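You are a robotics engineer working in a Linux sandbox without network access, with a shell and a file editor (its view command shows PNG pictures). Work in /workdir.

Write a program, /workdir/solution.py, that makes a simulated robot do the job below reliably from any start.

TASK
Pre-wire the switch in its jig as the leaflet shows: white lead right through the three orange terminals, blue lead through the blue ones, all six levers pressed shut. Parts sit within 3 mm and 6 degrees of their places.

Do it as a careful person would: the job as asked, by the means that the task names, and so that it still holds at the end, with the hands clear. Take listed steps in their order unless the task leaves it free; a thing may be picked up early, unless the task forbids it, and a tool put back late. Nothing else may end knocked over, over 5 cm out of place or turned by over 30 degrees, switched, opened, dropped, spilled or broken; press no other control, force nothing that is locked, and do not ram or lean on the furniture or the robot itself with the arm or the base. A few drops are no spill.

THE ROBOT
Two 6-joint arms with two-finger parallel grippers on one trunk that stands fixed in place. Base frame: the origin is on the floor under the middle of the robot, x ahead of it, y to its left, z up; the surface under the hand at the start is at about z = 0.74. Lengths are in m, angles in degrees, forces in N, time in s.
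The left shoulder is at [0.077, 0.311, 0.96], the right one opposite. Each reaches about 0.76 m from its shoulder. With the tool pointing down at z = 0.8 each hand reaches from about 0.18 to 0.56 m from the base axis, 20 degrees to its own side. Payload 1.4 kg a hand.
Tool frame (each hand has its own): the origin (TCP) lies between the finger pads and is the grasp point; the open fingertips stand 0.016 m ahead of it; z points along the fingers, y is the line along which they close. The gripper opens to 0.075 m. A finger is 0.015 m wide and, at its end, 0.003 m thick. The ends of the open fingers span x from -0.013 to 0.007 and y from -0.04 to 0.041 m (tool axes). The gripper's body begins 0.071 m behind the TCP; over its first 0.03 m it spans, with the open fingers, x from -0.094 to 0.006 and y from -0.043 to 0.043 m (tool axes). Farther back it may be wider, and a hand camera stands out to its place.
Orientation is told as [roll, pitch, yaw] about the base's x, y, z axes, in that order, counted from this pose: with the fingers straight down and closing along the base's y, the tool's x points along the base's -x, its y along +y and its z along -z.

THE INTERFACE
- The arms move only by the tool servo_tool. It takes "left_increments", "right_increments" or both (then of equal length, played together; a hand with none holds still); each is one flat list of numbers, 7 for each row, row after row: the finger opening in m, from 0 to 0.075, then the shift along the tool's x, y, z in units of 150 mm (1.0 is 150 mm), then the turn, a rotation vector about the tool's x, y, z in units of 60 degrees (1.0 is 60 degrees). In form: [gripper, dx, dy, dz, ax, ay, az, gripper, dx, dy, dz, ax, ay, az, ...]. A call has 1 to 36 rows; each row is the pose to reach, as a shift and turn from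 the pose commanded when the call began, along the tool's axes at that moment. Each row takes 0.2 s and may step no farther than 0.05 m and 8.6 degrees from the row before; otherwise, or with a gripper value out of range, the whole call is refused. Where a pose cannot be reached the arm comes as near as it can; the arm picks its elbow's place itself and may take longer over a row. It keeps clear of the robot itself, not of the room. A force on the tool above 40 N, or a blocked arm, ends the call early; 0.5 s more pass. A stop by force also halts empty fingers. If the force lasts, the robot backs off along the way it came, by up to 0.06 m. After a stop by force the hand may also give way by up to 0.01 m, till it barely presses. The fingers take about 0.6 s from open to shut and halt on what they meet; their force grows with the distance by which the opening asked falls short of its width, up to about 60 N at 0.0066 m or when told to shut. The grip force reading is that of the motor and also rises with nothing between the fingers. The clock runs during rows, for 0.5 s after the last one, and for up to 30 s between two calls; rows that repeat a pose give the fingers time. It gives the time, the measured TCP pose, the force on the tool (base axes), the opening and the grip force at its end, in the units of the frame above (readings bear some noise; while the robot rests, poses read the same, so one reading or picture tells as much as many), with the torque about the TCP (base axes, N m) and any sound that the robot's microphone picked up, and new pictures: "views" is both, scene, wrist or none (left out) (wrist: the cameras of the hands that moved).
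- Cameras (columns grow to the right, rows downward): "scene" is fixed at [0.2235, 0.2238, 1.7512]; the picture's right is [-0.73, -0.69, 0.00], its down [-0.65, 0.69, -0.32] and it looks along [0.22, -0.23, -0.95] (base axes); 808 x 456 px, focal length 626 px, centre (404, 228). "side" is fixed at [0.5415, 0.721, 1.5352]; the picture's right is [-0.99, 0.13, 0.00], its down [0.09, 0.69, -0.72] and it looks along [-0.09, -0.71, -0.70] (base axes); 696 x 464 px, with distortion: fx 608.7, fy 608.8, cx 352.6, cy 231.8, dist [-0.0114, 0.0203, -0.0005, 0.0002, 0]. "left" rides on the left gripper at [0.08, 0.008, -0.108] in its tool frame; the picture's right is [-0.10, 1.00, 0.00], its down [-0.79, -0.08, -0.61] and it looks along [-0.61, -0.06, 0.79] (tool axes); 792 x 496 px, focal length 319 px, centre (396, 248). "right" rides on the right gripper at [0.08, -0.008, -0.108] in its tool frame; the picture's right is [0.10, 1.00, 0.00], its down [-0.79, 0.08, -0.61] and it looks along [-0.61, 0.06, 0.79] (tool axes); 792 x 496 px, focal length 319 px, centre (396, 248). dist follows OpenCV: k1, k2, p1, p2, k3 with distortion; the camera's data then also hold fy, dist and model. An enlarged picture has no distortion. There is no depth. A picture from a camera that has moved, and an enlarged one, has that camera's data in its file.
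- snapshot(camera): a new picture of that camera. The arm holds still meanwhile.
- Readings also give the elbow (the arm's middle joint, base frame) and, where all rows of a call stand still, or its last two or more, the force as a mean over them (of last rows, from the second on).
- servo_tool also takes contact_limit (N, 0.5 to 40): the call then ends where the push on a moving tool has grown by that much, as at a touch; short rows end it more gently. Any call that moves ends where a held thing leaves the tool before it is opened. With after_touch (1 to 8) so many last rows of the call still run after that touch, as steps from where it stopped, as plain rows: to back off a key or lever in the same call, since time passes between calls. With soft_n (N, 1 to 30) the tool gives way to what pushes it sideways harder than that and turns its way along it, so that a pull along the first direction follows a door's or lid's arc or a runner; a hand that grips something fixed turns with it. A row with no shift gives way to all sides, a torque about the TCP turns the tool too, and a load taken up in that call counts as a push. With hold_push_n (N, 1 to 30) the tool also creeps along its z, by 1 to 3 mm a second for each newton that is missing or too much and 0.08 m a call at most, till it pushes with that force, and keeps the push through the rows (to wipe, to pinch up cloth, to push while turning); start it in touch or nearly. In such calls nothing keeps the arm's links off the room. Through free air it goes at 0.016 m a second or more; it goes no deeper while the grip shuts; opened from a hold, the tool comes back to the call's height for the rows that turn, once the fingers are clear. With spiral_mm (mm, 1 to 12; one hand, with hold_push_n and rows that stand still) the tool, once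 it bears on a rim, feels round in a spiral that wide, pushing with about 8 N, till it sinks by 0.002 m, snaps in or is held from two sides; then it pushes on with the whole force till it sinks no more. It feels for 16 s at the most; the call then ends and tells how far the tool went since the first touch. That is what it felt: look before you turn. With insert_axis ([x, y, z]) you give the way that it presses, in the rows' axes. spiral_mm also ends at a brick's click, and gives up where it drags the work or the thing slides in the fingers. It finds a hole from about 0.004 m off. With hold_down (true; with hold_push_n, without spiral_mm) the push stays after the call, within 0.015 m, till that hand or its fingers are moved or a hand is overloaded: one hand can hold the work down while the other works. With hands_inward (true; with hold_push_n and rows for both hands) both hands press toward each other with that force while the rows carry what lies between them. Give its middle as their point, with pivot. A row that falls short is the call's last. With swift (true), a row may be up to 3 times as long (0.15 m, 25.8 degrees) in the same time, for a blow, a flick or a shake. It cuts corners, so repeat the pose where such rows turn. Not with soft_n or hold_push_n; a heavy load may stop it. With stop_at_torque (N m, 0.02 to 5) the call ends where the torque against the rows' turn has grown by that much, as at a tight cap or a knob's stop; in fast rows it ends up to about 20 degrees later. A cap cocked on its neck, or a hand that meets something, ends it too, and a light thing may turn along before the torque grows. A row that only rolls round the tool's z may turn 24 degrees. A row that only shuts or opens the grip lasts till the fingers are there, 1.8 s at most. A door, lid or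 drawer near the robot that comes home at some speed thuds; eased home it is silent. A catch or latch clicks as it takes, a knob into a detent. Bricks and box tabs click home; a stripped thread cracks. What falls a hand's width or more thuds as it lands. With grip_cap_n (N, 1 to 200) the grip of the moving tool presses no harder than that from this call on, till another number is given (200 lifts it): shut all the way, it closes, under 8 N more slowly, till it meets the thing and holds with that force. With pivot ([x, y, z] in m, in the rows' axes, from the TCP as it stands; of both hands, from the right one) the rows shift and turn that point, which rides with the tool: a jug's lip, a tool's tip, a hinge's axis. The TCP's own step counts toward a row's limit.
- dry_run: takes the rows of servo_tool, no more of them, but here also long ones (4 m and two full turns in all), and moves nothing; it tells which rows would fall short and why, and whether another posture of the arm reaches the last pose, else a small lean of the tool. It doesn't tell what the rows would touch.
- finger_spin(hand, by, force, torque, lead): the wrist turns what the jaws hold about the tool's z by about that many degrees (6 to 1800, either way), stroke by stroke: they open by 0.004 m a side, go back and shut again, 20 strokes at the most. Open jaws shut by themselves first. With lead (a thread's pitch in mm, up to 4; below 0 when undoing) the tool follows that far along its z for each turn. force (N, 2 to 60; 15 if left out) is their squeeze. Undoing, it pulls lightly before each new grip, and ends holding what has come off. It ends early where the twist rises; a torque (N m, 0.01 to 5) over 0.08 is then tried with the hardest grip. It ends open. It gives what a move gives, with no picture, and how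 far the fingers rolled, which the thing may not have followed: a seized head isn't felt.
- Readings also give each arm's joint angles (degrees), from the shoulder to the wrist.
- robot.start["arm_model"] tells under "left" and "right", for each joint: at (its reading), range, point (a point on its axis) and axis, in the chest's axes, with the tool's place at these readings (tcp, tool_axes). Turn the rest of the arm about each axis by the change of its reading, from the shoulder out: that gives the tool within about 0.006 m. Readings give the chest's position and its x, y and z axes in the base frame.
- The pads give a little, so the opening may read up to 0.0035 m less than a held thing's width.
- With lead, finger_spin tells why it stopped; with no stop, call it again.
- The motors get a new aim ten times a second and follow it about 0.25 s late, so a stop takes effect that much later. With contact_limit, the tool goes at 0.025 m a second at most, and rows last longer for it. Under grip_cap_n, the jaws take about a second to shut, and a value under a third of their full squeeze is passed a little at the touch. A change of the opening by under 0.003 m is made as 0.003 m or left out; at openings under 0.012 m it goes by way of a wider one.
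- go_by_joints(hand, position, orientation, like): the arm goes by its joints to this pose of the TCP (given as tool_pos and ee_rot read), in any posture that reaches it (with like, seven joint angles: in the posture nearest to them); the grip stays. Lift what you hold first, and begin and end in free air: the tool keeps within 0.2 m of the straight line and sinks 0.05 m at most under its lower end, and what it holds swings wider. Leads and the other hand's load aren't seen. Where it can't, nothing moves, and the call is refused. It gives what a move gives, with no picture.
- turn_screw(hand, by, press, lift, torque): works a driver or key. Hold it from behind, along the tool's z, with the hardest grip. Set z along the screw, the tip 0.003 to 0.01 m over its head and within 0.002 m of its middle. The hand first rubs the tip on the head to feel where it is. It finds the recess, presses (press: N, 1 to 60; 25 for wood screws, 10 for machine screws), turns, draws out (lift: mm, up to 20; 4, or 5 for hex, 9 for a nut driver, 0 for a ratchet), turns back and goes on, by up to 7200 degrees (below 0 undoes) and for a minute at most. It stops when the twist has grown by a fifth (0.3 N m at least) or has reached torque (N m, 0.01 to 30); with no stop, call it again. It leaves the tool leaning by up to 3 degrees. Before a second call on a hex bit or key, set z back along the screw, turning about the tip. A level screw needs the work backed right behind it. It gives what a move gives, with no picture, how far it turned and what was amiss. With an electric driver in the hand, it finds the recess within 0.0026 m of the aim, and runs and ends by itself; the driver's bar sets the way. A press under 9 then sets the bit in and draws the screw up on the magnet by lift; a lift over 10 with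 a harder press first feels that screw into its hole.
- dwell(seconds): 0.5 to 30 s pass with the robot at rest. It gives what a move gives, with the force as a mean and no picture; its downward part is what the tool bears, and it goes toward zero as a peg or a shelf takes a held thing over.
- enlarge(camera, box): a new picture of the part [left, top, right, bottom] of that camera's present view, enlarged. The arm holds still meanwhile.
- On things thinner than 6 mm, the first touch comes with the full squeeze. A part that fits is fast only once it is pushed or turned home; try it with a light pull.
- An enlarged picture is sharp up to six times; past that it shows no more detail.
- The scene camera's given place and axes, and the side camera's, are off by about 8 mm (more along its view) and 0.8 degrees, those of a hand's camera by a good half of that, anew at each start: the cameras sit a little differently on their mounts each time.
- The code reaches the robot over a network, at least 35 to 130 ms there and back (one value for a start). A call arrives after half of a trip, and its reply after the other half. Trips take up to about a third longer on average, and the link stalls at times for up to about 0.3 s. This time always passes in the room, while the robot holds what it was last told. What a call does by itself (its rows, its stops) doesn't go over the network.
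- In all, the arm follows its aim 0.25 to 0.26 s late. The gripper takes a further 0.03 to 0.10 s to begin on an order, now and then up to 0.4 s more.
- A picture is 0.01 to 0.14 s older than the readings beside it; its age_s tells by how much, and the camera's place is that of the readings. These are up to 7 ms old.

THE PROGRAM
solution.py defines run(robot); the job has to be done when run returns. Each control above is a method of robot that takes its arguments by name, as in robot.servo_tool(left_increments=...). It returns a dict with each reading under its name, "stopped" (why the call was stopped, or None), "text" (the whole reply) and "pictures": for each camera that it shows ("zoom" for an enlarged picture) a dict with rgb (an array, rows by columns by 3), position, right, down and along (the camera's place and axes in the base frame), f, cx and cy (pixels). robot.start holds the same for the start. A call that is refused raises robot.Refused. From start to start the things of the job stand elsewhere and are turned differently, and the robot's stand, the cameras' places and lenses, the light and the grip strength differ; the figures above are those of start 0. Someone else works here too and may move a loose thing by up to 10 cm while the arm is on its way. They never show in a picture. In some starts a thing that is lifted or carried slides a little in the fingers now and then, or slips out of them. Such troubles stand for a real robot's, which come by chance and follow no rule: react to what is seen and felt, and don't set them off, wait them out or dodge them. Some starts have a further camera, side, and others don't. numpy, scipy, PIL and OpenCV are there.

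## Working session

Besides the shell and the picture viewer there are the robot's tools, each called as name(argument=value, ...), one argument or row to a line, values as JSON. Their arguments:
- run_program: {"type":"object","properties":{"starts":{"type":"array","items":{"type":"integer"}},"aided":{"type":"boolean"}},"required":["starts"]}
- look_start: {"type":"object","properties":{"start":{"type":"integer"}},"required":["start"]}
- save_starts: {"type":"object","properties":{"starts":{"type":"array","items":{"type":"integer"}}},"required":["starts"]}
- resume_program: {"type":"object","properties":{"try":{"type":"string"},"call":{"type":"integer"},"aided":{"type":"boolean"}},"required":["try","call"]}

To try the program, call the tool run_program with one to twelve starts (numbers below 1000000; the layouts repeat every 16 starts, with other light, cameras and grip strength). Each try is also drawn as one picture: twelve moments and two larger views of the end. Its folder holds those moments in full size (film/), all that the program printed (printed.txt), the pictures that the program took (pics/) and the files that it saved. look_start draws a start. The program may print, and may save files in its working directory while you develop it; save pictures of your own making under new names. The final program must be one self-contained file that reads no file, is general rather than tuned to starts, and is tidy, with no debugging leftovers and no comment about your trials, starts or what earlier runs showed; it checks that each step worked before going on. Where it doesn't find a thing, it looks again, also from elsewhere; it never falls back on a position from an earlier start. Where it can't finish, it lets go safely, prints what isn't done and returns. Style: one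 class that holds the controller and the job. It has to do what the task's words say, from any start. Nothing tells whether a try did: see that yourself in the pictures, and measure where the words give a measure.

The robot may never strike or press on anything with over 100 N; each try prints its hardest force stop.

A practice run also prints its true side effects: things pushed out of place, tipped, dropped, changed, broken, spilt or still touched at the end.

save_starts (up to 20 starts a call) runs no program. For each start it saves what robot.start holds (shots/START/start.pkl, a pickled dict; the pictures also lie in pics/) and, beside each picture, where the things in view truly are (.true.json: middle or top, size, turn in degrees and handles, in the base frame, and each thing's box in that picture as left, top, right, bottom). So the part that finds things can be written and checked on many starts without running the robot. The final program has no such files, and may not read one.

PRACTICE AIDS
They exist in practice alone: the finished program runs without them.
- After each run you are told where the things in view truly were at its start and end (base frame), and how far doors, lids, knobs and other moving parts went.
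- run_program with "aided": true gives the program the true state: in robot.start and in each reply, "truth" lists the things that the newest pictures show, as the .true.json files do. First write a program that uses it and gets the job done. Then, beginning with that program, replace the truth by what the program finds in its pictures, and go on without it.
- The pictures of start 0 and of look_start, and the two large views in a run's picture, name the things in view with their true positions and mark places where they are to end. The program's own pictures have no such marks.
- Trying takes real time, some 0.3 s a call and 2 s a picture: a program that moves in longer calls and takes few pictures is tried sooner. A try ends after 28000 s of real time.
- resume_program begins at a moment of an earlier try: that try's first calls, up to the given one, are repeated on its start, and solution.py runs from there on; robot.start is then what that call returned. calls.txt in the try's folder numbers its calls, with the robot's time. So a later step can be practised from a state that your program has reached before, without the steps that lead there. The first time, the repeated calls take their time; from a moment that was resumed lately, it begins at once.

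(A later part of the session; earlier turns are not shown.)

```bash
cd /workdir && sed -n 1,270p src/d_job.py
```

```text
    # ------------------------------------------------------------ finding the things

    def identify(self, view, name, near, reach, height=None):
        """Finds name, turned any way, within reach of the point near: level at this height, or lying anyhow."""
        view.T, shape, others = self.where(view.camera), self.shape(name), self.others(name)
        rise, tilt = (20, 10) if height is None else (.7, .7 if name in SIDES else .2)
        doubt = sigmas(30, 30, rise, 0 if name in SIDES else tilt, tilt, 10)
        level = pose((*near[:2], BENCH_Z + (SEAT if height is None else height)))
        starts = search(view, shape, level, reach, np.arange(0, 360, 4) * DEG, CELLS[name], 2 + 2 * (height is None))
        spread = np.diag(doubt ** 2 + sigmas(0, 0, 8, 2, 2, 0) ** 2)
        fits = [(fit(view, shape, T, others, spread, T), T) for T in starts + [T @ yawed(np.pi) for T in starts]]
        least = 0.5 if name in LOOSE else 0.7
        fits = [(found, T) for found, T in fits if found.share > least and marked(view, shape, found.T, others) > 0.3]
        if fits:
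            found, T = max(fits, key=lambda pair: pair[0].share * pair[0].count)
            self.enter(name, None, T, doubt)
            if self.measure(view, name, [found.T], least):
                self.known.add(name)
        return name in self.known

    def in_terminals(self, name):
        """Whether the lead, however deep, is seen to stick in its terminals."""
        view = self.look('scene', 'jig', margin=0.06)
        for depth in (48, 32, 16):
            self.enter(name, 'switch', self.fed(self.home(name), depth), sigmas(3, .5, .5, 0, 1.5, 1.5))
            if self.measure(view, name, least=0.5) and self.inside(name, ENTERED):
                return self.confirm(name) and self.inside(name, ENTERED)
        return False

    def find(self, name, near):
        """Looks for name round the point near, then all over the bench: with the scene camera, then from the hands."""
        self.known.discard(name)
        self.map_clutter()
        if name in SIDES and self.in_terminals(name):
            return self.known.add(name)
        grid = sorted(product((0.36, 0.52), np.arange(-0.36, 0.37, 0.18)), key=lambda spot: norm(spot - near[:2]))
        for camera in ('scene', *HANDS):
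            for spot in [np.r_[spot, BENCH_Z] for spot in (near[:2], *grid)]:
                if camera in HANDS and not self.face(camera, spot, self.bearing(camera, spot), 60, 0.3):
                    continue
                view = self.picture(camera, [spot], 0.17)
                if self.identify(view, name, spot, 0.11, None if name in LOOSE else 0) and self.confirm(name):
                    return
                self.known.discard(name)
            if camera in HANDS:
                self.park(camera)
        raise Mishap(f'the {name} is nowhere to be seen')

    def confirm(self, name):
        """Looks at name aslant from the hands, which also tells how high and how level it lies."""
        middle, sightings = self.where(name)[:3, 3], 0
        for elevation, hand in product((40, 60), HANDS if middle[1] > 0 else HANDS[::-1]):
            bearing = self.bearing(hand, middle)
            if name in SIDES:
                bearing += np.clip((heading(self.where(name)) / DEG - bearing) % 180 - 90, -50, 50)
            if sightings < 2 and self.face(hand, middle, bearing, elevation, 0.24):
                view = self.look(hand, name, margin=0.04)
                if name in LOOSE:
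                    self.measure(view, 'jig', least=0.5)
                sightings += self.measure(view, name, least=0.5)
                self.park(hand)
        return sightings > 0

    def map_clutter(self):
        """Notes how far each spot of the bench is from things that are no part of this job."""
        view, cell = self.picture('scene'), 4 * MM
        grid, odds = overhead(view, np.array([0.54, 0.04, BENCH_Z]), (65, 115), cell)
        ours = np.isfinite(cast(self.others(None), view.T[:3, 3], grid.reshape(-1, 3))[0]).reshape(grid.shape[:2])
        taken = (odds[..., BENCH] + odds[..., DARK] < 0.25) & ~binary_dilation(ours, iterations=4)
        taken = binary_opening(taken, np.ones((2, 2)))
        taken |= binary_closing(taken, iterations=3)
        unseen = odds.max(-1) < 0.2
        self.clutter = Record(origin=grid[0, 0, :2], cell=cell, low=distance_transform_edt(~(taken | unseen)) * cell,
                              tall=(distance_transform_edt(~taken) - distance_transform_edt(taken)) * cell)

    def survey(self):
        """Finds the things where they should lie at first, and learns how the cameras and arms really stand."""
        for hand in HANDS:
            self.fingers(hand, WIDE)
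            self.measure(self.look(hand, hand, margin=0.012), hand)
        view = self.picture('scene')
        for name in ('jig', 'rack', 'switch'):
            for T in search(view, self.shape(name), pose(MIDDLE), (0.2, 0.42), np.arange(0, 360, 10) * DEG):
                if name not in self.known:
                    close_up = self.picture('scene', carry(T, self.shape(name).points), 0.06)
                    self.identify(close_up, name, T[:3, 3], 0.06, 0)
        for name in ('jig', 'rack'):
            if name not in self.known:
                self.find(name, MIDDLE)
        view = self.look('scene', 'rack', margin=0.03)
        for name in SIDES:
            self.identify(view, name, self.where('rack')[:3, 3], 0.035, NOTCH)
        for hand in HANDS:
            jig = self.where('jig')[:3, 3]
            if self.face(hand, jig, self.bearing(hand, jig), 55, 0.28):
                self.spot(self.look(hand, 'jig', margin=0.05), 'jig', 0.05)
                self.park(hand)
        self.surveyed = True

    def take_stock(self):
        """Empties and parks the hands and makes sure of where each thing is."""
        self.clear_hands()
        if not self.surveyed:
            self.survey()
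        for name in LOOSE:
            view = self.look('scene', name, margin=0.03) if name in self.known else None
            if view is None or not self.measure(view, name, least=0.5):
                self.find(name, self.where(name if name in self.frames else 'rack' if name in SIDES else 'jig')[:3, 3])
            elif name == 'switch':
                self.read_levers(view)
            if name in SIDES and self.frames[name].parent != 'switch' and self.inside(name, ENTERED):
                self.attach(name, 'switch', np.zeros(6))
        self.map_clutter()

    # ------------------------------------------------------------ picking and placing

    def grasps(self, name, final):
        """(cost, the tool's pose in the thing's frame) for each way to hold it; final ones serve for the job itself."""
        if name == 'switch':
            return [(abs(lean) / 20 + (yaw % 180) / 300 + (not 0 <= lean <= 30), fingertips((0, 0, 13), yaw, lean))
                    for yaw in (0, 90, 180, 270) for lean in (0, 15, 30, 45, -15)]
        ways = product((33, 43), [180], [0]) if final else product((33, 45, 18, 3, -20), (0, 180), (0, 20))
        return [(abs(hold - 33) / 20 + lean / 10 + abs(roll) / 8,
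                 pose(turn=(roll * DEG, 0, 0)) @ fingertips((hold, 0, -4), yaw, lean))
                for hold, yaw, lean in ways for roll in (0, -15, 15)]

    def effort(self, hand, name, T):
        """How awkward it is to open or shut the fingers on name with the hand at T; infinite if it cannot be done."""
        arm, cost = self.arms[hand], self.strain(hand, T)
        above = None if cost == np.inf else posture(arm, raised(T, 0.05))
        if above is None:
            return np.inf
        cost += 2 * max(0, 1 - np.abs(above - arm.limits.T).min() / (6 * DEG))
        shapes = [hand_model(round(opening / MM)) for opening in np.linspace(*JAWS[name], 3)]
        return cost + CRAMPED * any(collides(shape, backed(T, 0.004), self.things(name)) for shape in shapes)

    def destination(self, hand, name, grasp, goals, limit=np.inf):
        """The cost and the easiest of the (cost, pose) goals for name held so, if one is under the limit."""
        best = (limit, None)
        for extra, goal in goals:
            if extra < best[0]:
                best = min(best, (extra + self.effort(hand, name, goal @ grasp), goal), key=lambda option: option[0])
        return best

    def plan(self, name, start, goals, final):
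        """The easiest hand and grasp to take name from start to one of the goals."""
        best = Record(cost=np.inf, goals=goals, final=final)
        for (cost, grasp), hand in product(sorted(self.grasps(name, final), key=lambda option: option[0]), HANDS):
            cost += 2 * sum(apart(grasp, missed)[0] < 0.005 for missed in self.missed[name])
            cost += self.effort(hand, name, start @ grasp) if cost < best.cost else 0
            if cost < best.cost:
                extra, goal = self.destination(hand, name, grasp, goals, best.cost - cost)
                if goal is not None:
                    best.cost, best.hand, best.grasp = cost + extra, hand, grasp
        return best

    def laybys(self, name, goals):
        """(cost, pose) of places on the bare bench in front of the jig from which name can be brought to a goal."""
        taken = np.vstack([carry(T, shape.points) for shape, T in self.things(name)])
        spots = np.array([(x, y, BENCH_Z + REST[name]) for x in (0.36, 0.32) for y in np.arange(-0.2, 0.21, 0.04)])
        room = np.minimum(norm(spots[:, None, :2] - taken[:, :2], axis=2).min(1), self.clutter_at(spots)[0])
        chosen = spots[np.argsort(np.abs(spots[:, 1]) - spots[:, 0] - 10 * np.minimum(room, 0.075))[:2]]
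        poses = [pose(spot) @ yawed(yaw * DEG) for spot in chosen for yaw in range(0, 360, 45)]
        return sorted([(DETOUR + self.plan(name, T, goals, True).cost, T) for T in poses], key=lambda option: option[0])

    def route(self, name):
        """A plan straight to the thing's place or, where that is too awkward, to a spot from which it is easy."""
        start, goals = self.where(name), self.places(name)
        plan = self.plan(name, start, goals, True)
        if plan.cost > (CRAMPED if self.frames[name].parent == 'switch' else DETOUR):
            plan = min(plan, self.plan(name, start, self.laybys(name, goals), False), key=lambda option: option.cost)
        if plan.cost == np.inf:
            raise Mishap(f'the {name} is out of reach')
        return plan

    def choose(self, name, hand, goals, limit=np.inf):
        """The easiest of the goals for name as it now lies in the hand."""
        goal = self.destination(hand, name, inv(self.frames[name].T), goals, limit)[1]
        if goal is None:
            raise Mishap(f'the {name} lies badly in the fingers')
        return goal

    def lost(self, name, words):
        """A mishap after which name has to be looked for afresh."""
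        self.known.discard(name)
        return Mishap(f'the {name} {words}')

    def pick(self, name, hand, grasp):
        """Shuts the fingers on name, after two looks at it on the way down."""
        self.park(OTHER[hand])
        self.fingers(hand, JAWS[name][1])
        hovers = [backed(self.where(name) @ grasp, distance) for distance in (0.09, 0.07, 0.055, 0.04)]
        hovers = [T for T in hovers if posture(self.arms[hand], T) is not None]
        self.travel(hand, hovers[0] if hovers else raised(self.where(name) @ grasp, 0.05))
        free = self.frames[name].parent != 'switch'
        self.loosen(name, sigmas(4, 4 * free, 0, 0, 0, 4 * free))
        if not self.spot(self.look(hand, name, margin=0.03), name, 0.02):
            raise self.lost(name, 'is not where it was')
        self.move(hand, backed(self.where(name) @ grasp, 0.04))
        if not self.measure(self.look(hand, name), name, least=0.5):
            raise self.lost(name, 'is not where it was')
        self.move(hand, self.where(name) @ grasp, 0.006)
        if name in SIDES and self.where(name)[2, 3] < self.where('jig')[2, 3] + 0.008:
            self.push(hand, [self.joints(hand)] * 2, [ON_BENCH] * 2)
        if apart(self.where(hand), self.where(name) @ grasp)[0] > 0.009 or self.grip(hand) < JAWS[name][0]:
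            self.missed[name].append(grasp)
            raise self.lost(name, 'did not come between the fingers')
        self.attach(name, hand, sigmas(1.5, 1.5, 1, 2, 2, 2))
        if name in SIDES:
            self.square_lead(name, hand)

    def square_lead(self, name, hand):
        """The pads have pushed the lead into the plane between them."""
        T = self.frames[name].T
        along = T[:3, 0] * [1, 0, 1] / norm(T[[0, 2], 0])
        across = np.array([0, np.sign(T[1, 1]), 0])
        squared = framed([along, across, np.cross(along, across)], T[:3, 3] * [1, 0, 1])
        self.enter(name, hand, squared, sigmas(2, .5, 2, 0, 2, .7))

    def withdraw(self, name, hand):
        """Draws a held lead clear of the terminals if its tip may be in one."""
        tip = carry(self.seen_from('switch', name), BARE_END)
        if (np.abs(tip / MM - (0, 0, HOME[2])) < (35, 21, 10)).all():
            self.move(hand, pose(self.where('switch')[:3, 0] * (0.045 - tip[0])) @ self.where(hand), 0.005, False)

    def lift(self, name, hand):
        if name in SIDES:
            self.withdraw(name, hand)
        self.move(hand, raised(self.where(hand), 0.04))
        if self.arms[hand].opening < JAWS[name][0]:
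            raise Mishap(f'the {name} has slipped out')
        if name == 'switch':
            self.measure(self.look(hand, name), name)

    def put(self, name, hand, goals):
        """Sets name down at the easiest of the goals and lets go."""
        goal = inv(self.where('jig')) @ self.choose(name, hand, goals)

        def over(height):
            return raised(self.where('jig') @ goal, height) @ inv(self.frames[name].T)

        self.travel(hand, over(0.04))
        if name == 'switch':
            for height in (0.04, 0.018):
                self.move(hand, over(height), 0.005)
                view = self.look(hand, name, 'jig')
                self.measure(view, 'jig')
                self.loosen(name, sigmas(1, 1, 1, 2, 2, 2))
                self.measure(view, name)
            self.settle(hand, over(0.04), over(0.018), 'jig', (1.3, 1.3, 4))
        self.move(hand, over(-0.003), 0.005, False)
        self.attach(name, 'jig', sigmas(1, 1, 1, 1, 1, 1))
        if name in SIDES:
            self.enter(name, 'jig', goal, sigmas(5, 5, .7, 0, .7, 5))
        self.fingers(hand, JAWS[name][1])
        self.move(hand, backed(self.where(hand), 0.07))
        view = self.look(hand, name, 'jig')
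        self.measure(view, 'jig')
        if not self.measure(view, name, least=0.5):
            raise Mishap(f'the {name} is not where it was put')

    def release(self, name, hand):
        """Lets go of a lead that is far enough in the terminals to stay there."""
        self.attach(name, 'switch', sigmas(1, .5, .5, 0, 1, 1))
        self.move(hand, self.where(hand), free=False)
        self.fingers(hand, 0.014)
        self.move(hand, backed(self.where(hand), 0.04))

    def clear_hands(self):
```

```bash
cd /workdir && sed -n 271,530p src/d_job.py
```

```text
        """Puts down what a hand still holds, and parks both."""
        for hand in sorted(HANDS, key=lambda hand: (self.load(hand) is not None, -self.where(hand)[2, 3])):
            name = self.load(hand)
            if name and self.fingers(hand, 0) < JAWS[name][0]:
                self.attach(name, None, np.zeros(6))
                self.known.discard(name)
            elif name in SIDES and self.inside(name, 25):
                self.release(name, hand)
            elif name:
                if name in SIDES:
                    self.withdraw(name, hand)
                self.put(name, hand, self.laybys(name, self.places(name)))
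            if self.arms[hand].grip == 0:
                self.fingers(hand, np.clip(self.arms[hand].opening + 0.005, 0.015, WIDE))
            self.park(hand)

    # ------------------------------------------------------------ the switch and the leads

    def home(self, name, roll=0):
        """The lead's place in the switch's frame."""
        return pose(np.array(HOME) * [1, SIDES[name], 1] * MM, (roll * DEG, 0, 0))

    def fed(self, home, depth, beside=0, above=0):
        """A lead's pose in the switch's frame on its way to home."""
        return pose(np.array([STROKE - depth, beside, above]) * MM) @ home

    def places(self, name):
        """(cost, pose) of the ways in which name may end."""
        if name == 'switch':
            return [(0, self.where('jig') @ pose((0, 0, SEAT)))]
        return [(roll / 15, self.where('switch') @ self.home(name, roll)) for roll in (0, 10, 20, 30)]

    def seated(self):
        miss = twist(pose((0, 0, -SEAT)) @ self.seen_from('jig', 'switch'))
        return (np.abs(miss) < sigmas(5, 5, 3, 4, 4, 9)).all()

    def tip(self, name):
        """Where the lead's tip is (mm): how deep in the terminals, and how far beside and above their axis."""
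        x, y, z = (carry(inv(self.home(name)) @ self.seen_from('switch', name), BARE_END) - BARE_END) / MM
        return np.array([STROKE - x, y, z])

    def inside(self, name, depth):
        return depth < self.tip(name)[0] < STROKE + 8 and norm(self.tip(name)[1:]) < 4

    def clamped(self, name):
        return not all(self.levers[SIDES[name], x] for x in BLOCKS)

    def threaded(self, name):
        return self.frames[name].parent == 'switch' and self.inside(name, THROUGH - GIVE * self.clamped(name))

    def seat_switch(self):
        plan = self.route('switch')
        self.pick('switch', plan.hand, plan.grasp)
        self.lift('switch', plan.hand)
        self.put('switch', plan.hand, self.places('switch') if plan.final else plan.goals)

    def feeding(self, name, home, depth, beside=0, above=0):
        """The hand's pose with the tip of its lead this deep in the terminals and this far off their axis (mm)."""
        return self.where('switch') @ self.fed(home, depth, beside, above) @ inv(self.frames[name].T)

    def watch(self, name, hand, home, viewpoints=(None, *VIEWPOINTS)):
        """Measures the hand against the jig with its own camera, and the lead from the side with the other's."""
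        self.measure(self.look(hand, 'jig'), 'jig')
        mouth, bearing = carry(self.where('switch'), home[:3, 3]), heading(self.where('switch')) / DEG
        sweep = self.line(hand, [self.feeding(name, home, depth) for depth in (-30, STROKE + 20)], 0.03)
        for point in viewpoints:
            if point is None or self.face(OTHER[hand], mouth, bearing + point[0], point[1], 0.3, sweep):
                view = self.look(OTHER[hand], 'jig', name, margin=0.01)
                if all([self.measure(view, thing) for thing in ('jig', 'switch', name)]):
                    return True
        return False

    def line_up(self, name, hand, home, aim):
        """Brings the lead's tip before the first mouth."""
        for attempt in range(6):
            self.stroke(hand, self.feeding(name, home, -26, *aim), self.feeding(name, home, -2.5, *aim))
            if self.watch(name, hand, home) and norm(self.tip(name)[1:] - aim) < 0.9 + 0.2 * attempt:
                return
        raise Mishap(f'the {name} lead does not come in line')

    def feed(self, name, hand, home, aim):
        """Pushes the lead on, terminal by terminal. Where it catches, draws it back a little and returns False."""
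        for depth in (12, 30, 46, 62):
            if depth > self.tip(name)[0] + 4:
                self.move(hand, self.feeding(name, home, depth, *aim), 0.005, False)
                self.loosen(name, sigmas(1, .5, .5, 0, 1, 1))
                self.loosen('switch', sigmas(1, .3, .3, .3, .3, .3))
                self.watch(name, hand, home, [None] if depth > 30 else [None, *VIEWPOINTS])
                if not self.inside(name, min(depth - 5, THROUGH + 1)):
                    self.move(hand, self.feeding(name, home, self.tip(name)[0] - 11, *aim), 0.005, False)
                    return False
        return True

    def thread(self, name):
        if self.clamped(name):
            raise Mishap(f'a shut lever bars the way of the {name} lead')
        plan = self.route(name)
        hand, begun = plan.hand, plan.final and self.frames[name].parent == 'switch'
        self.pick(name, hand, plan.grasp)
        if not begun:
            self.lift(name, hand)
        if not plan.final:
            return self.put(name, hand, plan.goals)
        home = inv(self.where('switch')) @ self.choose(name, hand, self.places(name))
        if not begun:
            self.travel(hand, self.feeding(name, home, -30, above=22))
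        if not (self.watch(name, hand, home, VIEWPOINTS) or begun):
            raise Mishap(f'the {name} lead cannot be seen in the hand')
        home = inv(self.where('switch')) @ self.choose(name, hand, self.places(name), CRAMPED)
        for aim in AIMS:
            if not self.inside(name, ENTERED):
                self.line_up(name, hand, home, aim)
            if self.feed(name, hand, home, aim):
                self.release(name, hand)
                view = self.look(OTHER[hand], 'jig', name, margin=0.005)
                for thing in ('jig', 'switch', name):
                    self.measure(view, thing)
                return
        raise Mishap(f'the {name} lead keeps catching')

    # ------------------------------------------------------------ the levers

    def pinch(self, lever, lean, turned=0, away=0):
        """The tool's pose that holds the lever by its edges, turned so many degrees toward shut, or so many mm away."""
        point = on_lever(*lever, LEVER_OPEN - turned, (0, 14.7, 0)) + away * np.array([0, -.5, .87])
        return self.where('switch') @ fingertips(point, 90, lean - lever[0] * turned) @ pose(TIP - PINCH)

    def plan_levers(self, side):
        """The hand, its first lean and its turn (degrees) that best take this side's levers past their dead centre."""
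        options = []
        for hand, least, turn in product(HANDS, range(4, 32, 2), (40, 38, 36)):
            lean = least + turn * (side > 0)
            poses = [self.pinch((side, x), lean, turned) for x in BLOCKS[::2] for turned in (0, turn)]
            cost = (40 - turn) / 3 + (max(least + turn - 50, 0) / 8) ** 2
            options.append((cost + max(self.strain(hand, T) for T in poses), hand, lean, turn))
        if min(options)[0] == np.inf:
            raise Mishap('the levers are out of reach')
        return min(options)[1:]

    def read_levers(self, view):
        """Notes of each lever whether the view shows it open or shut, where it tells."""
        eye, T, others = view.T[:3, 3], self.where('switch'), self.others('switch')
        for lever in LEVERS:
            blade, paint = box((-3, 0, 3), np.arange(6, 17), [0]), ORANGE if lever[0] > 0 else BLUE
            points = carry(T, np.vstack([on_lever(*lever, angle, blade) for angle in (0, LEVER_OPEN)]) * MM)
            shapes = [switch_model(tuple({**self.levers, lever: angle}.values())) for angle in (0, LEVER_OPEN)]
            if_shut, if_open = (cast([(shape, T), *others], eye, points)[1] == paint for shape in shapes)
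            rgb = sample(view, project(view, points)[None])[0]
            hues, shown = np.diff(np.log(rgb + 4)), paint_odds(view, rgb)[:, paint] > 0.5
            if (if_shut & if_open).any():
                shown |= norm(hues - np.median(hues[if_shut & if_open], 0), axis=1) < 0.25
            votes = (shown == if_shut)[if_shut != if_open]
            if len(votes) > 5 and not 0.5 < votes.mean() < 0.75:
                self.levers[lever] = 0 if votes.mean() > 0.5 else LEVER_OPEN

    def review(self, hand):
        """Looks at the switch in its jig, at its levers and at the leads in it."""
        view = self.look(hand, 'jig', margin=0.02)
        self.measure(view, 'jig')
        self.loosen('switch', sigmas(1, 1, .2, .2, .2, 1))
        if not self.measure(view, 'switch', least=0.5):
            raise Mishap('the switch is not where it was')
        self.read_levers(view)
        for name in SIDES:
            if self.frames[name].parent == 'switch':
                self.loosen(name, sigmas(1, 0, 0, 0, 0, 0))
                if not self.measure(view, name):
                    raise Mishap(f'the {name} lead is not where it was')

    def take_lever(self, hand, lever, lean):
        """Pinches the lever by its edges, and tells whether it is held."""
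        def line_up():
            self.settle(hand, self.pinch(lever, lean, away=35), self.pinch(lever, lean, away=13), 'switch', (1, 2, 2))

        line_up()
        view = self.look(hand, 'jig')
        self.measure(view, 'jig')
        self.measure(view, 'switch')
        line_up()
        self.move(hand, self.pinch(lever, lean), 0.004, False)
        return apart(self.where(hand), self.pinch(lever, lean))[0] < 0.004 and 0.008 < self.grip(hand) < 0.012

    def press(self, hand, lever, lean, turn):
        """Turns the pinched lever, bearing down on it, past its dead centre, from where it snaps shut."""
        error = inv(self.pinch(lever, lean)) @ self.where(hand)
        arc = self.line(hand, [self.pinch(lever, lean, turned) @ error for turned in np.linspace(0, turn, 25)])
        easing = np.interp(np.linspace(0, turn, len(arc)), (22, 34, 40), (1, .45, .3))
        shares = [.25, .5, .75, 1, 1, *easing, .25, .15, .04, .04]
        force = self.where('switch')[:3, :3] @ (HOLD_DOWN * [1, lever[0], 1])
        self.push(hand, arc[:1] * 5 + arc + arc[-1:] * 4, np.outer(shares, force))
        self.levers[lever] = 0

    def shut_levers(self, name):
        side = SIDES[name]
        hand, lean, turn = self.plan_levers(side)
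        self.park(OTHER[hand])
        self.fingers(hand, ASTRIDE)
        vantage = self.pinch((side, 0), lean - turn * (side > 0) + 6, away=50)
        self.travel(hand, vantage)
        self.review(hand)
        for _ in range(5):
            remaining = [(side, x) for x in BLOCKS if self.levers[side, x]]
            if not (remaining and self.seated() and self.threaded(name)):
                return
            held = self.take_lever(hand, remaining[-1], lean)
            if held:
                self.press(hand, remaining[-1], lean, turn)
            self.fingers(hand, ASTRIDE)
            self.move(hand, self.pinch(remaining[-1], lean, turn * held, 35), free=False)
            self.move(hand, vantage)
            self.review(hand)

    # ------------------------------------------------------------ the whole job

    def undone(self):
        """(words, action) for each step of the leaflet that is not done, in their order."""
        steps = []
        if not (self.known >= {'jig', 'switch'} and self.seated()):
            steps.append(('seat the switch in the jig', self.seat_switch))
        for name, side in SIDES.items():
            if not (self.known >= {'switch', name} and self.threaded(name)):
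                steps.append((f'thread the {name} lead', partial(self.thread, name)))
            if any(self.levers[side, x] for x in BLOCKS):
                steps.append((f'shut the levers on the {name} lead', partial(self.shut_levers, name)))
        return steps

    def attempt(self, action):
        try:
            action()
        except (Mishap, self.robot.Refused) as mishap:
            print('Mishap:', mishap)
            return False
        return True

    def work(self):
        """Goes through the leaflet; after each step or mishap it takes stock and goes on from what it finds."""
        for _ in range(ROUNDS):
            if not any(self.attempt(self.take_stock) for _ in range(4)):
                break
            if not self.undone():
                return
            self.attempt(self.undone()[0][1])
        if not self.attempt(self.clear_hands):
            for hand in HANDS:
                self.attempt(partial(self.fingers, hand, WIDE))
                self.attempt(partial(self.park, hand))
        for words, _ in self.undone():
            print('Not done:', words)


def run(robot):
    Wiring(robot).work()
```

```bash
cd /workdir && cat dev/wrap.py && grep -nE "STEP|MISHAP|STAGED|ROUTE|PLAN|FIND|IDENT" runs/055_start335/dbg.txt | head -70
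```

```text
import time, pickle, sys
np.set_printoptions(precision=2, suppress=True, linewidth=200)
U = np.repeat([1000, 1 / DEG], 3)
class Dbg(Wiring):
    verbose = False
    def __init__(self, robot):
        self.n = 0; self.lines = []; self.truth = {}; self.log = []
        super().__init__(robot); self.reading = robot.start; self.keep(robot.start)
    def keep(self, r):
        for t in r.get('truth', []): self.truth[t['name']] = t
    def say(self, *a):
        self.lines.append('%6.1f ' % self.reading['time_s'] + ' '.join(str(x) for x in a))
    def flush(self):
        open('dbg.txt', 'w').write('\n'.join(self.lines) + '\n'); pickle.dump(self.log, open('views.pkl', 'wb'))
    def picture(self, camera, about=None, margin=0.015):
        rb = self.robot; me = self
        class P:
            def __getattr__(s, k):
                def f(**kw):
                    r = getattr(rb, k)(**kw); me.keep(r); me.pic = list(r['pictures'].values())[0]; return r
                return f
        self.robot = P()
        try: v = super().picture(camera, about, margin)
        finally: self.robot = rb
        self.n += 1; v.n = self.n; v.im = v.rgb.astype(np.uint8).copy(); v.png = cv2.imencode('.jpg', self.pic['rgb'][:, :, ::-1], [1, 95])[1]
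        cv2.imwrite('v%03d.jpg' % v.n, v.im[:, :, ::-1]); return v
    def snap(self):
        return dict(T={n: self.where(n) for n in self.frames}, P=self.covariance.copy(), levers=dict(self.levers), opening={h: a.opening for h, a in self.arms.items()},
                    q={h: a.q.copy() for h, a in self.arms.items()}, parent={n: f.parent for n, f in self.frames.items()}, truth=dict(self.truth), known=set(self.known))
    def update(self, view, name, starts, least):
        T0 = inv(self.where(view.camera)) @ self.where(name); before = self.snap(); t = time.time()
        S = self.doubt(view.camera, name)[1]
        ok = super().update(view, name, starts, least); f = self.last_fit
        Tc = before['T'][view.camera]; d = twist(inv(Tc @ T0) @ f.T)
        self.say('v%d' % view.n, view.camera, name, 'OK' if ok else 'FAIL', 'share %.2f n %d' % (f.share, f.count), 'inn', d * U, 'sig', np.sqrt(np.diag(S)) * U, 'chi %.1f' % np.sqrt(d @ solve(S, d)))
        v = Record(**vars(view)); v.T = Tc
        e = outline(v, self.shape(name), f.T, [(self.shape(n), before['T'][n]) for n in self.frames if n != name and (n in self.known or n in HANDS)])
        if len(e.pixels):
            off, w = match(v, e, 3)
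            for p, o, k in zip(e.pixels, off, w):
                cv2.circle(view.im, tuple((p * 16).round().astype(int)), 16, (0, 255, 0) if k > .3 and abs(o) < 1.5 else (255, 0, 255) if k > .3 else (255, 0, 0), -1, cv2.LINE_AA, 4)
        cv2.imwrite('v%03d.jpg' % view.n, view.im[:, :, ::-1])
        self.log.append(dict(n=view.n, png=view.png, f=view.f, centre=view.centre, bench=view.bench, camera=view.camera, name=name, ok=ok, share=f.share, before=before, after=self.snap(), S=S, fit=f.T, starts=starts))
        return ok
    def identify(self, view, name, near, *a):
        g = globals(); plain = g['fit']; got = []
        def spy(v, shape, T, others, *b):
            f = plain(v, shape, T, others, *b); got.append((round(float(f.share), 2), round(float(marked(v, shape, f.T, others)), 2))); return f
        g['fit'] = spy
        try: ok = super().identify(view, name, near, *a)
        finally: g['fit'] = plain
        self.say('IDENT', name, ok, near[:2], got[:8], ok and round(heading(self.where(name)) / DEG)); return ok
    def displace(self, name, step):
        self.say('SLIDE', name, round(step[0, 3] * 1000, 1), 'flip' if step[0, 0] < 0 else ''); super().displace(name, step)
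    def best_fit(self, *a):
        self.last_fit = super().best_fit(*a); return self.last_fit
    def read_levers(self, view):
        super().read_levers(view); t = self.truth
        tr = [t.get('%s %s terminal lever' % ({19.5: 'first', 0: 'second', -19.5: 'third'}[x], 'orange' if s > 0 else 'blue'), {}).get('now') for s, x in LEVERS]
        bad = any(a is not None and abs(a - b) > 10 for a, b in zip(tr, self.levers.values()))
        self.say('LEVERS', 'WRONG' if bad else 'ok', view.camera, list(self.levers.values()), tr)
    def note(self, reply):
        super().note(reply); self.keep(reply)
        extra = [k for k in reply if not (k.startswith('stop') or k.startswith('left') or k.startswith('right') or k.startswith('chest') or k in ('time_s', 'text', 'truth', 'pictures', 'stopped'))]
        odd = [l for l in reply['text'].split('\n') if not (l.startswith(('left_', 'right_', 'chest', 'time_s', 'stops so')) or 'joints allow' in l)]
        if odd: self.say('REPLY', odd)
    def report(self, tag, hand, path, **k):
        arm = self.arms[hand]; goal = forward(arm, path[-1])[0]; T = self.where(hand)
        if self.verbose: self.say('  ' + tag, hand, len(path), 'to', goal[:3, 3] * 1000, 'err', (T[:3, 3] - goal[:3, 3]) * 1000, 'dq', (self.joints(hand) - path[-1]) / DEG, 'F', self.reading[hand + '_contact_force'], 'w', round(arm.opening * 1000, 1), k or '')
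    def follow(self, hand, path, *a, **options):
        r = super().follow(hand, path, *a, **options); self.report('follow', hand, path, **options); return r
    def tell(self, name):
        key = {'switch': 'lever-terminal switch', 'white': 'white bridge lead', 'blue': 'blue bridge lead'}[name]
        T = self.where(name); t = self.truth.get(key)
        self.say('TELL', name, carry(T, (0, 0, .014 if name == 'switch' else 0)) * 1000, 'yaw %.1f' % (heading(T) / DEG), 'truth', t and (t['centre'], t['yaw'], t['tilt']), *self.rel(name, key))
    def rel(self, name, key):
        if name == 'switch' or key not in self.truth: return ()
        s = self.truth['lever-terminal switch']; S = pose(s['centre']) @ yawed(s['yaw'] * DEG) @ pose((0, 0, -.014))
        return 'in switch: est', self.seen_from('switch', name)[:3, 3] * 1000, 'true', carry(inv(S), self.truth[key]['centre']) * 1000
    def attempt(self, action):
        f = getattr(action, 'func', action); self.say('STEP', f.__name__, getattr(action, 'args', ''))
        def logged():
            try: action()
            except (Mishap, self.robot.Refused) as e: self.say('MISHAP', e); raise
        return super().attempt(logged)
    def watch(self, name, *a, **k):
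        ok = super().watch(name, *a, **k); self.say('TIP', self.tip(name), *(self.rel(name, name + ' bridge lead') if self.truth else ())); return ok
    def feed(self, name, hand, home, aim):
        before = self.tip(name); ok = super().feed(name, hand, home, aim); self.say('FEED', ok, aim, 'from', before, 'to', self.tip(name)); return ok
    def route(self, name):
        t = time.time(); p = super().route(name); self.say('ROUTE', name, p.hand, 'final' if p.final else 'detour', '%.1f' % p.cost, 'took %.1f' % (time.time() - t)); return p
    def plan_levers(self, side):
        p = super().plan_levers(side); self.say('PLAN', p); return p
    def find(self, name, near):
        self.say('FIND', name, near); super().find(name, near)
        if name in LOOSE: self.tell(name)
    def press(self, hand, lever, *a):
        self.say('PRESS', lever); super().press(hand, lever, *a)
    def push(self, hand, *a):
        self.say('DOWN', twist(inv(self.where('switch')) @ self.where(hand) @ pose(TIP))[:3] * 1000, 'w %.1f' % (self.arms[hand].opening * 1000)); super().push(hand, *a)
        if self.truth:
            self.look(hand, 'switch'); s = self.truth['lever-terminal switch']
            self.say('ST', [round(k['now']) for n, k in sorted(self.truth.items()) if 'terminal lever' in n], s['centre'], 'tilt', s['tilt'])
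1:   0.0 STAGED {'switch': np.str_('way'), 'white': np.str_('in'), 'blue': np.str_('mouth')}
2:   0.0 STEP take_stock 
6:   8.5 IDENT jig True [0.53 0.  ] [(1.0, 1.0), (0.21, 1.0), (0.87, 0.0), (0.06, 0.0), (1.0, 1.0)] -90
7:   8.5 IDENT rack False [0.58 0.33] [(0.29, 0.9), (0.09, 0.81), (0.29, 0.82), (0.09, 0.53)] False
9:   8.5 IDENT rack True [ 0.48 -0.18] [(0.97, 0.85), (0.36, 0.91), (0.73, 0.92), (0.35, 0.63), (0.97, 0.85)] -90
11:   8.5 IDENT switch True [0.51 0.18] [(0.94, 0.98), (0.52, 0.66), (0.42, 0.0), (0.17, 0.0), (0.94, 0.98)] -124
13:   8.5 IDENT white True [ 0.48 -0.19] [(0.99, 0.98), (0.65, 0.99), (0.25, 0.0), (0.32, 0.49), (0.99, 0.98)] -90
15:   8.5 IDENT blue True [ 0.48 -0.19] [(0.96, 1.0), (0.61, 1.0), (0.23, 0.0), (0.18, 0.0), (0.96, 1.0)] -90
22:  34.9 STEP seat_switch 
23:  34.9 ROUTE switch left final 1.8 took 0.3
27:  55.9 STAGED drop switch [521.33  67.48 793.31]
28:  60.5 MISHAP staged
29:  60.5 STEP take_stock 
30:  68.5 FIND switch [0.52 0.07 0.79]
32:  68.5 IDENT switch True [0.52 0.07] [(0.96, 1.0), (0.5, 0.67), (0.5, 0.67), (0.32, 0.33), (0.35, 0.0), (0.2, 0.0), (0.16, 0.0), (0.14, 0.0)] -140
40:  89.8 STEP seat_switch 
41:  89.8 ROUTE switch left final 1.8 took 0.1
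51: 126.7 STEP take_stock 
56: 132.8 STEP thread ('white',)
57: 132.8 ROUTE white right final 1.3 took 0.1
80: 169.3 STAGED drop white [535.62 -72.05 782.34]
81: 175.4 MISHAP staged
82: 175.4 STEP take_stock 
85: 187.7 FIND white [ 0.53 -0.07  0.79]
99: 230.1 STEP thread ('white',)
100: 230.1 ROUTE white right final 1.9 took 0.0
103: 243.8 MISHAP the white did not come between the fingers
104: 243.8 STEP take_stock 
107: 250.2 FIND white [ 0.53 -0.08  0.78]
121: 292.7 STEP thread ('white',)
122: 292.7 ROUTE white right final 2.4 took 0.1
127: 306.6 MISHAP the white did not come between the fingers
128: 306.6 STEP take_stock 
131: 313.1 FIND white [ 0.53 -0.08  0.78]
145: 355.4 STEP thread ('white',)
146: 355.4 ROUTE white right final 3.9 took 0.0
149: 369.3 MISHAP the white did not come between the fingers
150: 369.3 STEP take_stock 
153: 375.9 FIND white [ 0.53 -0.08  0.78]
167: 418.2 STEP thread ('white',)
168: 418.2 ROUTE white right final 4.4 took 0.1
173: 432.0 MISHAP the white did not come between the fingers
174: 432.0 STEP take_stock 
177: 438.4 FIND white [ 0.53 -0.08  0.78]
188: 469.9 IDENT white True [ 0.53 -0.08] [(0.95, 0.98), (0.82, 0.98), (0.51, 0.51), (0.0, 0.97), (0.18, 0.04), (0.02, 0.97), (0.34, 0.49), (0.0, 0.0)] -92
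195: 492.8 STEP thread ('white',)
196: 492.8 ROUTE white right final 5.9 took 0.1
199: 506.7 MISHAP the white did not come between the fingers
200: 506.7 STEP take_stock 
203: 513.5 FIND white [ 0.54 -0.08  0.77]
217: 555.6 STEP thread ('white',)
218: 555.6 ROUTE white right final 6.4 took 0.1
223: 569.3 MISHAP the white did not come between the fingers
224: 569.3 STEP take_stock 
227: 575.9 FIND white [ 0.53 -0.08  0.78]
241: 618.2 STEP thread ('white',)
242: 618.2 ROUTE white right final 7.9 took 0.0
245: 631.9 MISHAP the white did not come between the fingers
246: 631.9 STEP take_stock 
249: 638.3 FIND white [ 0.53 -0.08  0.78]
260: 669.5 IDENT white True [ 0.53 -0.08] [(0.99, 0.98), (0.82, 0.98), (0.51, 0.5), (0.0, 0.97), (0.18, 0.0), (0.02, 0.91), (0.34, 0.49), (0.0, 0.0)] -92
269: 692.7 STEP thread ('white',)
270: 692.7 ROUTE white right final 8.4 took 0.1
273: 706.8 MISHAP the white did not come between the fingers
274: 706.8 STEP take_stock 
277: 713.4 FIND white [ 0.54 -0.08  0.77]
291: 756.0 STEP thread ('white',)
292: 756.0 ROUTE white right final 9.9 took 0.0
297: 769.7 MISHAP the white did not come between the fingers
298: 769.7 STEP take_stock 
```

View /workdir/runs/055_start335/film.png

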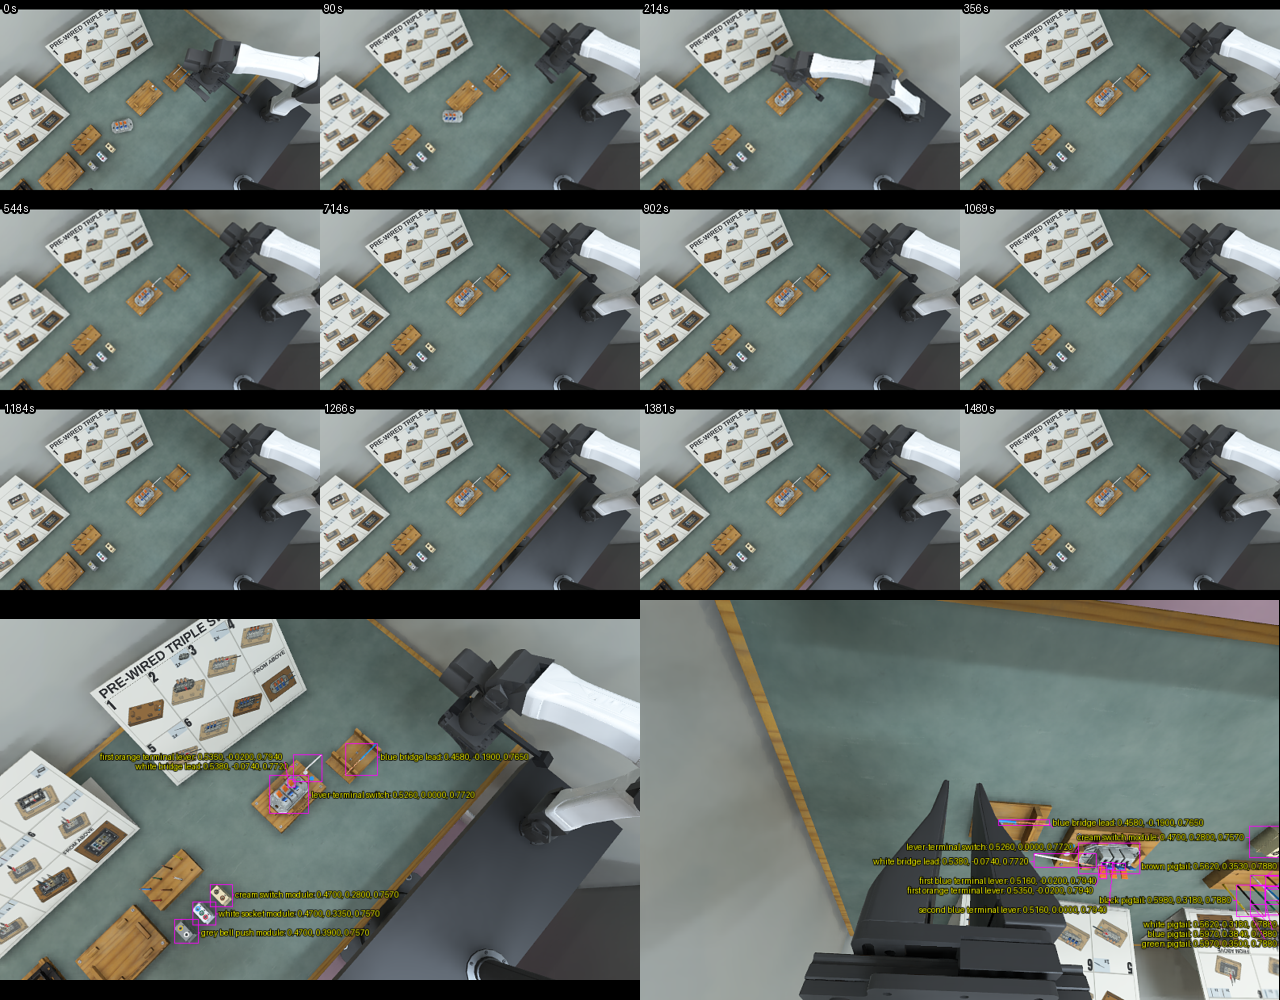

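```bash
cd /workdir && sed -n 72,150p runs/055_start335/dbg.txt | cut -c1-260
```

```text
 166.9 v42 left camera switch OK share 0.89 n 319 inn [ 0.3   0.41 -0.25  0.04  0.    0.01] sig [0.67 2.26 1.19 0.17 0.16 0.19] chi 1.0
 166.9 v42 left camera white OK share 0.83 n 169 inn [-1.36 -2.17  2.09 -0.   -0.05 -0.  ] sig [ 7.63 11.64 11.07  0.27  0.61  0.65] chi 0.3
 166.9 TIP [-2.7   0.62  0.57] in switch: est [88.1  11.72 23.11] true [89. 12. 23.]
 169.3 v43 right camera jig OK share 0.89 n 233 inn [ 0.35  0.36 -0.04  0.02 -0.08 -0.03] sig [1.51 0.72 1.31 0.24 0.32 0.22] chi 0.7
 169.3 v44 left camera jig OK share 0.88 n 455 inn [ 0.07 -0.05 -0.04 -0.05 -0.   -0.03] sig [0.66 2.26 1.27 0.14 0.14 0.14] chi 0.7
 169.3 v44 left camera switch OK share 0.87 n 313 inn [ 0.39  0.41 -0.19  0.04 -0.17 -0.03] sig [1.2  2.26 1.21 0.34 0.33 0.35] chi 0.6
 169.3 v44 left camera white OK share 0.80 n 139 inn [-0.05 -0.99  0.75 -0.   -0.13  0.  ] sig [ 7.07 11.56 11.13  0.25  1.16  1.18] chi 0.5
 169.3 TIP [12.37  0.13  1.06] in switch: est [73.03 11.14 23.48] true [73. 11. 24.]
 169.3 STAGED drop white [535.62 -72.05 782.34]
 175.4 MISHAP staged
 175.4 STEP take_stock 
 187.7 v45 scene camera switch OK share 0.87 n 418 inn [-0.02  0.51 -1.76 -0.11  0.03 -0.05] sig [0.89 1.5  6.33 0.26 0.24 0.26] chi 1.2
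 187.7 LEVERS ok scene camera [60, 60, 60, 60, 60, 60] [60.0, 60.0, 60.0, 60.0, 60.0, 60.0]
 187.7 FIND white [ 0.53 -0.07  0.79]
 187.7 v47 scene camera white OK share 0.60 n 74 inn [ 1.32 -0.22  0.23  0.    0.53 -2.33] sig [3.19 1.62 6.18 0.2  1.51 1.51] chi 1.7
 187.7 SLIDE white 31.5 
 187.7 v47 scene camera white OK share 0.92 n 192 inn [-0.88  0.26 -0.99  0.    0.43 -0.08] sig [2.87 1.61 6.22 0.2  1.77 1.15] chi 0.5
 192.6 v48 right camera jig OK share 0.93 n 193 inn [-0.17 -1.47 -0.53 -0.53  0.22 -0.22] sig [3.58 3.6  3.73 0.54 0.5  0.46] chi 1.5
 192.6 v48 right camera white FAIL share 0.07 n 15 inn [-0.05  0.02 -0.07  0.   -0.39 -0.07] sig [0.98 1.46 1.63 0.27 1.66 0.53] chi 0.3
 203.4 v49 left camera jig OK share 0.90 n 217 inn [ 1.49 -0.64  1.99  0.02 -0.18 -0.06] sig [4.15 3.48 4.15 0.48 0.56 0.49] chi 0.7
 203.4 v49 left camera white FAIL share 0.21 n 43 inn [-0.08  0.55 -1.24 -0.01 -0.49 -0.08] sig [1.   1.66 1.45 0.24 1.66 0.52] chi 1.6
 214.3 v50 right camera jig OK share 0.92 n 207 inn [ 0.26  0.95 -0.13 -0.07 -0.01 -0.02] sig [3.08 3.36 3.6  0.49 0.44 0.44] chi 0.8
 214.3 v50 right camera white FAIL share 0.10 n 21 inn [-0.05  0.1  -0.49  0.02 -0.25 -0.03] sig [0.99 1.31 1.93 0.28 1.66 0.53] chi 0.6
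 224.3 v51 left camera jig OK share 0.96 n 276 inn [ 0.21  1.73 -1.76  0.14  0.22 -0.36] sig [4.19 4.37 4.17 0.55 0.5  0.5 ] chi 1.2
 224.3 v51 left camera white OK share 0.80 n 171 inn [ 2.89  0.17 -4.57  0.05  4.66 -0.15] sig [1.53 1.19 2.43 0.25 1.66 0.53] chi 5.9
 230.1 TELL white [534.1  -70.05 778.28] yaw -92.1 truth ([0.537, -0.074, 0.772], -90.0, 25) in switch: est [71.17  9.59 19.54] true [74. 11. 14.]
 230.1 v52 scene camera blue OK share 0.85 n 211 inn [-0.67 -0.35  1.92  0.    0.02  0.03] sig [13.23  6.75 39.39  0.2   0.7   0.19] chi 0.2
 230.1 STEP thread ('white',)
 230.1 ROUTE white right final 1.9 took 0.0
 236.1 v54 right camera white OK share 0.91 n 195 inn [ 5.04  0.32 -0.62  0.06  1.54  1.61] sig [5.14 2.85 3.43 0.53 1.32 0.8 ] chi 2.5
 238.6 v55 right camera white OK share 0.79 n 187 inn [0.39 0.62 2.52 0.13 0.33 0.33] sig [1.37 0.96 2.55 0.34 1.12 0.38] chi 1.8
 243.8 MISHAP the white did not come between the fingers
 243.8 STEP take_stock 
 250.2 v56 scene camera switch OK share 0.87 n 418 inn [ 0.15  0.47 -1.88 -0.04  0.01 -0.03] sig [0.88 1.47 6.27 0.2  0.2  0.2 ] chi 0.7
 250.2 LEVERS ok scene camera [60, 60, 60, 60, 60, 60] [60.0, 60.0, 60.0, 60.0, 60.0, 60.0]
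 250.2 FIND white [ 0.53 -0.08  0.78]
 250.2 v58 scene camera white OK share 0.59 n 72 inn [ 1.24 -0.21  0.23  0.    0.54 -2.35] sig [3.19 1.61 6.14 0.18 1.51 1.51] chi 1.7
 250.2 SLIDE white 31.5 
 250.2 v58 scene camera white OK share 0.92 n 192 inn [-0.75  0.3  -1.17  0.    0.47 -0.03] sig [2.88 1.61 6.17 0.18 1.77 1.15] chi 0.5
 255.1 v59 right camera jig OK share 0.94 n 193 inn [ 0.1  -1.16 -1.14 -0.42  0.17 -0.42] sig [4.15 3.54 4.09 0.54 0.52 0.51] chi 1.4
 255.1 v59 right camera white FAIL share 0.08 n 17 inn [-0.    0.02 -0.04  0.   -0.36 -0.07] sig [0.96 1.52 1.7  0.27 1.65 0.53] chi 0.3
 265.9 v60 left camera jig OK share 0.87 n 224 inn [-0.16 -0.65  2.55 -0.1  -0.39  0.38] sig [4.02 3.26 3.94 0.49 0.55 0.48] chi 1.6
 265.9 v60 left camera white FAIL share 0.20 n 42 inn [ 0.24  0.45 -1.11 -0.01 -0.51 -0.08] sig [0.97 1.68 1.45 0.24 1.65 0.52] chi 1.5
 276.8 v61 right camera jig OK share 0.95 n 227 inn [ 0.05  0.37 -0.27 -0.2   0.   -0.14] sig [3.08 3.38 3.65 0.49 0.43 0.44] chi 1.0
 276.8 v61 right camera white FAIL share 0.09 n 19 inn [-0.04  0.11 -0.52  0.01 -0.2  -0.02] sig [0.96 1.29 1.9  0.25 1.65 0.52] chi 0.6
 286.9 v62 left camera jig OK share 0.96 n 274 inn [-0.51  0.58 -1.34  0.04  0.16 -0.18] sig [4.2  4.23 4.21 0.55 0.5  0.5 ] chi 0.7
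 286.9 v62 left camera white OK share 0.81 n 170 inn [ 2.73  0.08 -4.02  0.06  4.38 -0.2 ] sig [1.51 1.17 2.41 0.24 1.65 0.52] chi 5.7
 292.7 TELL white [534.31 -70.45 778.4 ] yaw -92.2 truth ([0.537, -0.074, 0.772], -90.0, 25) in switch: est [71.17  9.6  19.71] true [74. 11. 14.]
 292.7 v63 scene camera blue OK share 0.84 n 209 inn [-0.72 -0.37  2.08  0.    0.02  0.02] sig [13.24  6.75 39.37  0.2   0.7   0.18] chi 0.2
 292.7 STEP thread ('white',)
 292.7 ROUTE white right final 2.4 took 0.1
 298.8 v65 right camera white OK share 0.87 n 189 inn [4.58 1.3  0.39 0.25 1.73 1.78] sig [5.17 2.91 3.47 0.54 1.32 0.8 ] chi 2.8
 301.2 v66 right camera white OK share 0.78 n 175 inn [ 0.49 -0.33  1.69  0.05  0.24  0.34] sig [1.46 0.98 2.56 0.35 1.13 0.39] chi 1.4
 301.2 SLIDE white 3.0 
 301.2 v66 right camera white OK share 0.81 n 180 inn [-0.5  -0.3   1.47  0.06 -0.62  0.04] sig [2.4  0.48 2.17 0.34 1.43 1.04] chi 0.9
 306.6 MISHAP the white did not come between the fingers
 306.6 STEP take_stock 
 313.1 v67 scene camera switch OK share 0.87 n 417 inn [ 0.22  0.5  -2.08 -0.02  0.   -0.02] sig [0.87 1.47 6.23 0.18 0.18 0.17] chi 0.5
 313.1 LEVERS ok scene camera [60, 60, 60, 60, 60, 60] [60.0, 60.0, 60.0, 60.0, 60.0, 60.0]
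 313.1 FIND white [ 0.53 -0.08  0.78]
 313.1 v69 scene camera white OK share 0.60 n 73 inn [ 1.24 -0.21  0.22  0.    0.54 -2.33] sig [3.19 1.6  6.1  0.17 1.51 1.51] chi 1.7
 313.1 SLIDE white 31.5 
 313.1 v69 scene camera white OK share 0.92 n 191 inn [-1.19  0.19 -0.72  0.    0.37 -0.07] sig [2.93 1.6  6.14 0.17 1.77 1.15] chi 0.6
 318.0 v70 right camera jig OK share 0.92 n 189 inn [ 0.59 -0.42 -2.52 -0.41  0.13 -0.58] sig [4.21 3.56 4.1  0.54 0.52 0.52] chi 1.7
 318.0 v70 right camera white FAIL share 0.09 n 18 inn [-0.07  0.04 -0.08  0.   -0.29 -0.06] sig [1.04 1.53 1.71 0.26 1.68 0.53] chi 0.3
 328.8 v71 left camera jig OK share 0.90 n 215 inn [ 0.89 -0.71  2.16 -0.03 -0.42  0.23] sig [4.06 3.3  3.98 0.49 0.55 0.48] chi 1.3
 328.8 v71 left camera white FAIL share 0.20 n 42 inn [ 0.18  0.33 -0.76 -0.   -0.63 -0.11] sig [1.05 1.67 1.47 0.23 1.68 0.53] chi 1.2
 339.7 v72 right camera jig OK share 0.94 n 225 inn [-0.09  0.98 -0.87 -0.13 -0.02 -0.08] sig [3.08 3.39 3.65 0.49 0.43 0.44] chi 1.0
 339.7 v72 right camera white FAIL share 0.09 n 19 inn [-0.07  0.06 -0.27  0.01 -0.25 -0.04] sig [1.04 1.29 1.92 0.25 1.68 0.53] chi 0.4
 349.7 v73 left camera jig OK share 0.96 n 275 inn [-0.62  0.46 -1.11 -0.    0.12 -0.11] sig [4.14 4.15 4.16 0.54 0.49 0.5 ] chi 0.5
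 349.7 v73 left camera white OK share 0.80 n 169 inn [ 2.32  0.78 -4.8   0.06  5.85  0.83] sig [1.55 1.18 2.41 0.23 1.68 0.53] chi 4.6
 355.4 TELL white [534.54 -69.89 778.03] yaw -91.3 truth ([0.537, -0.074, 0.772], -90.0, 25) in switch: est [70.2   9.91 19.35] true [74. 11. 14.]
 355.4 v74 scene camera blue OK share 0.84 n 209 inn [-0.65 -0.34  1.9   0.    0.02  0.02] sig [13.25  6.76 39.36  0.2   0.69  0.18] chi 0.2
 355.4 STEP thread ('white',)
 355.4 ROUTE white right final 3.9 took 0.0
 361.4 v76 right camera white OK share 0.91 n 145 inn [5.77 1.17 0.46 0.18 1.01 0.98] sig [5.27 2.89 3.46 0.54 1.35 0.81] chi 2.0
 363.9 v77 right camera white OK share 0.82 n 180 inn [ 1.12 -0.5   1.24 -0.    0.21  0.3 ] sig [1.37 0.95 2.55 0.35 1.18 0.42] chi 1.4
 369.3 MISHAP the white did not come between the fingers
 369.3 STEP take_stock 
```

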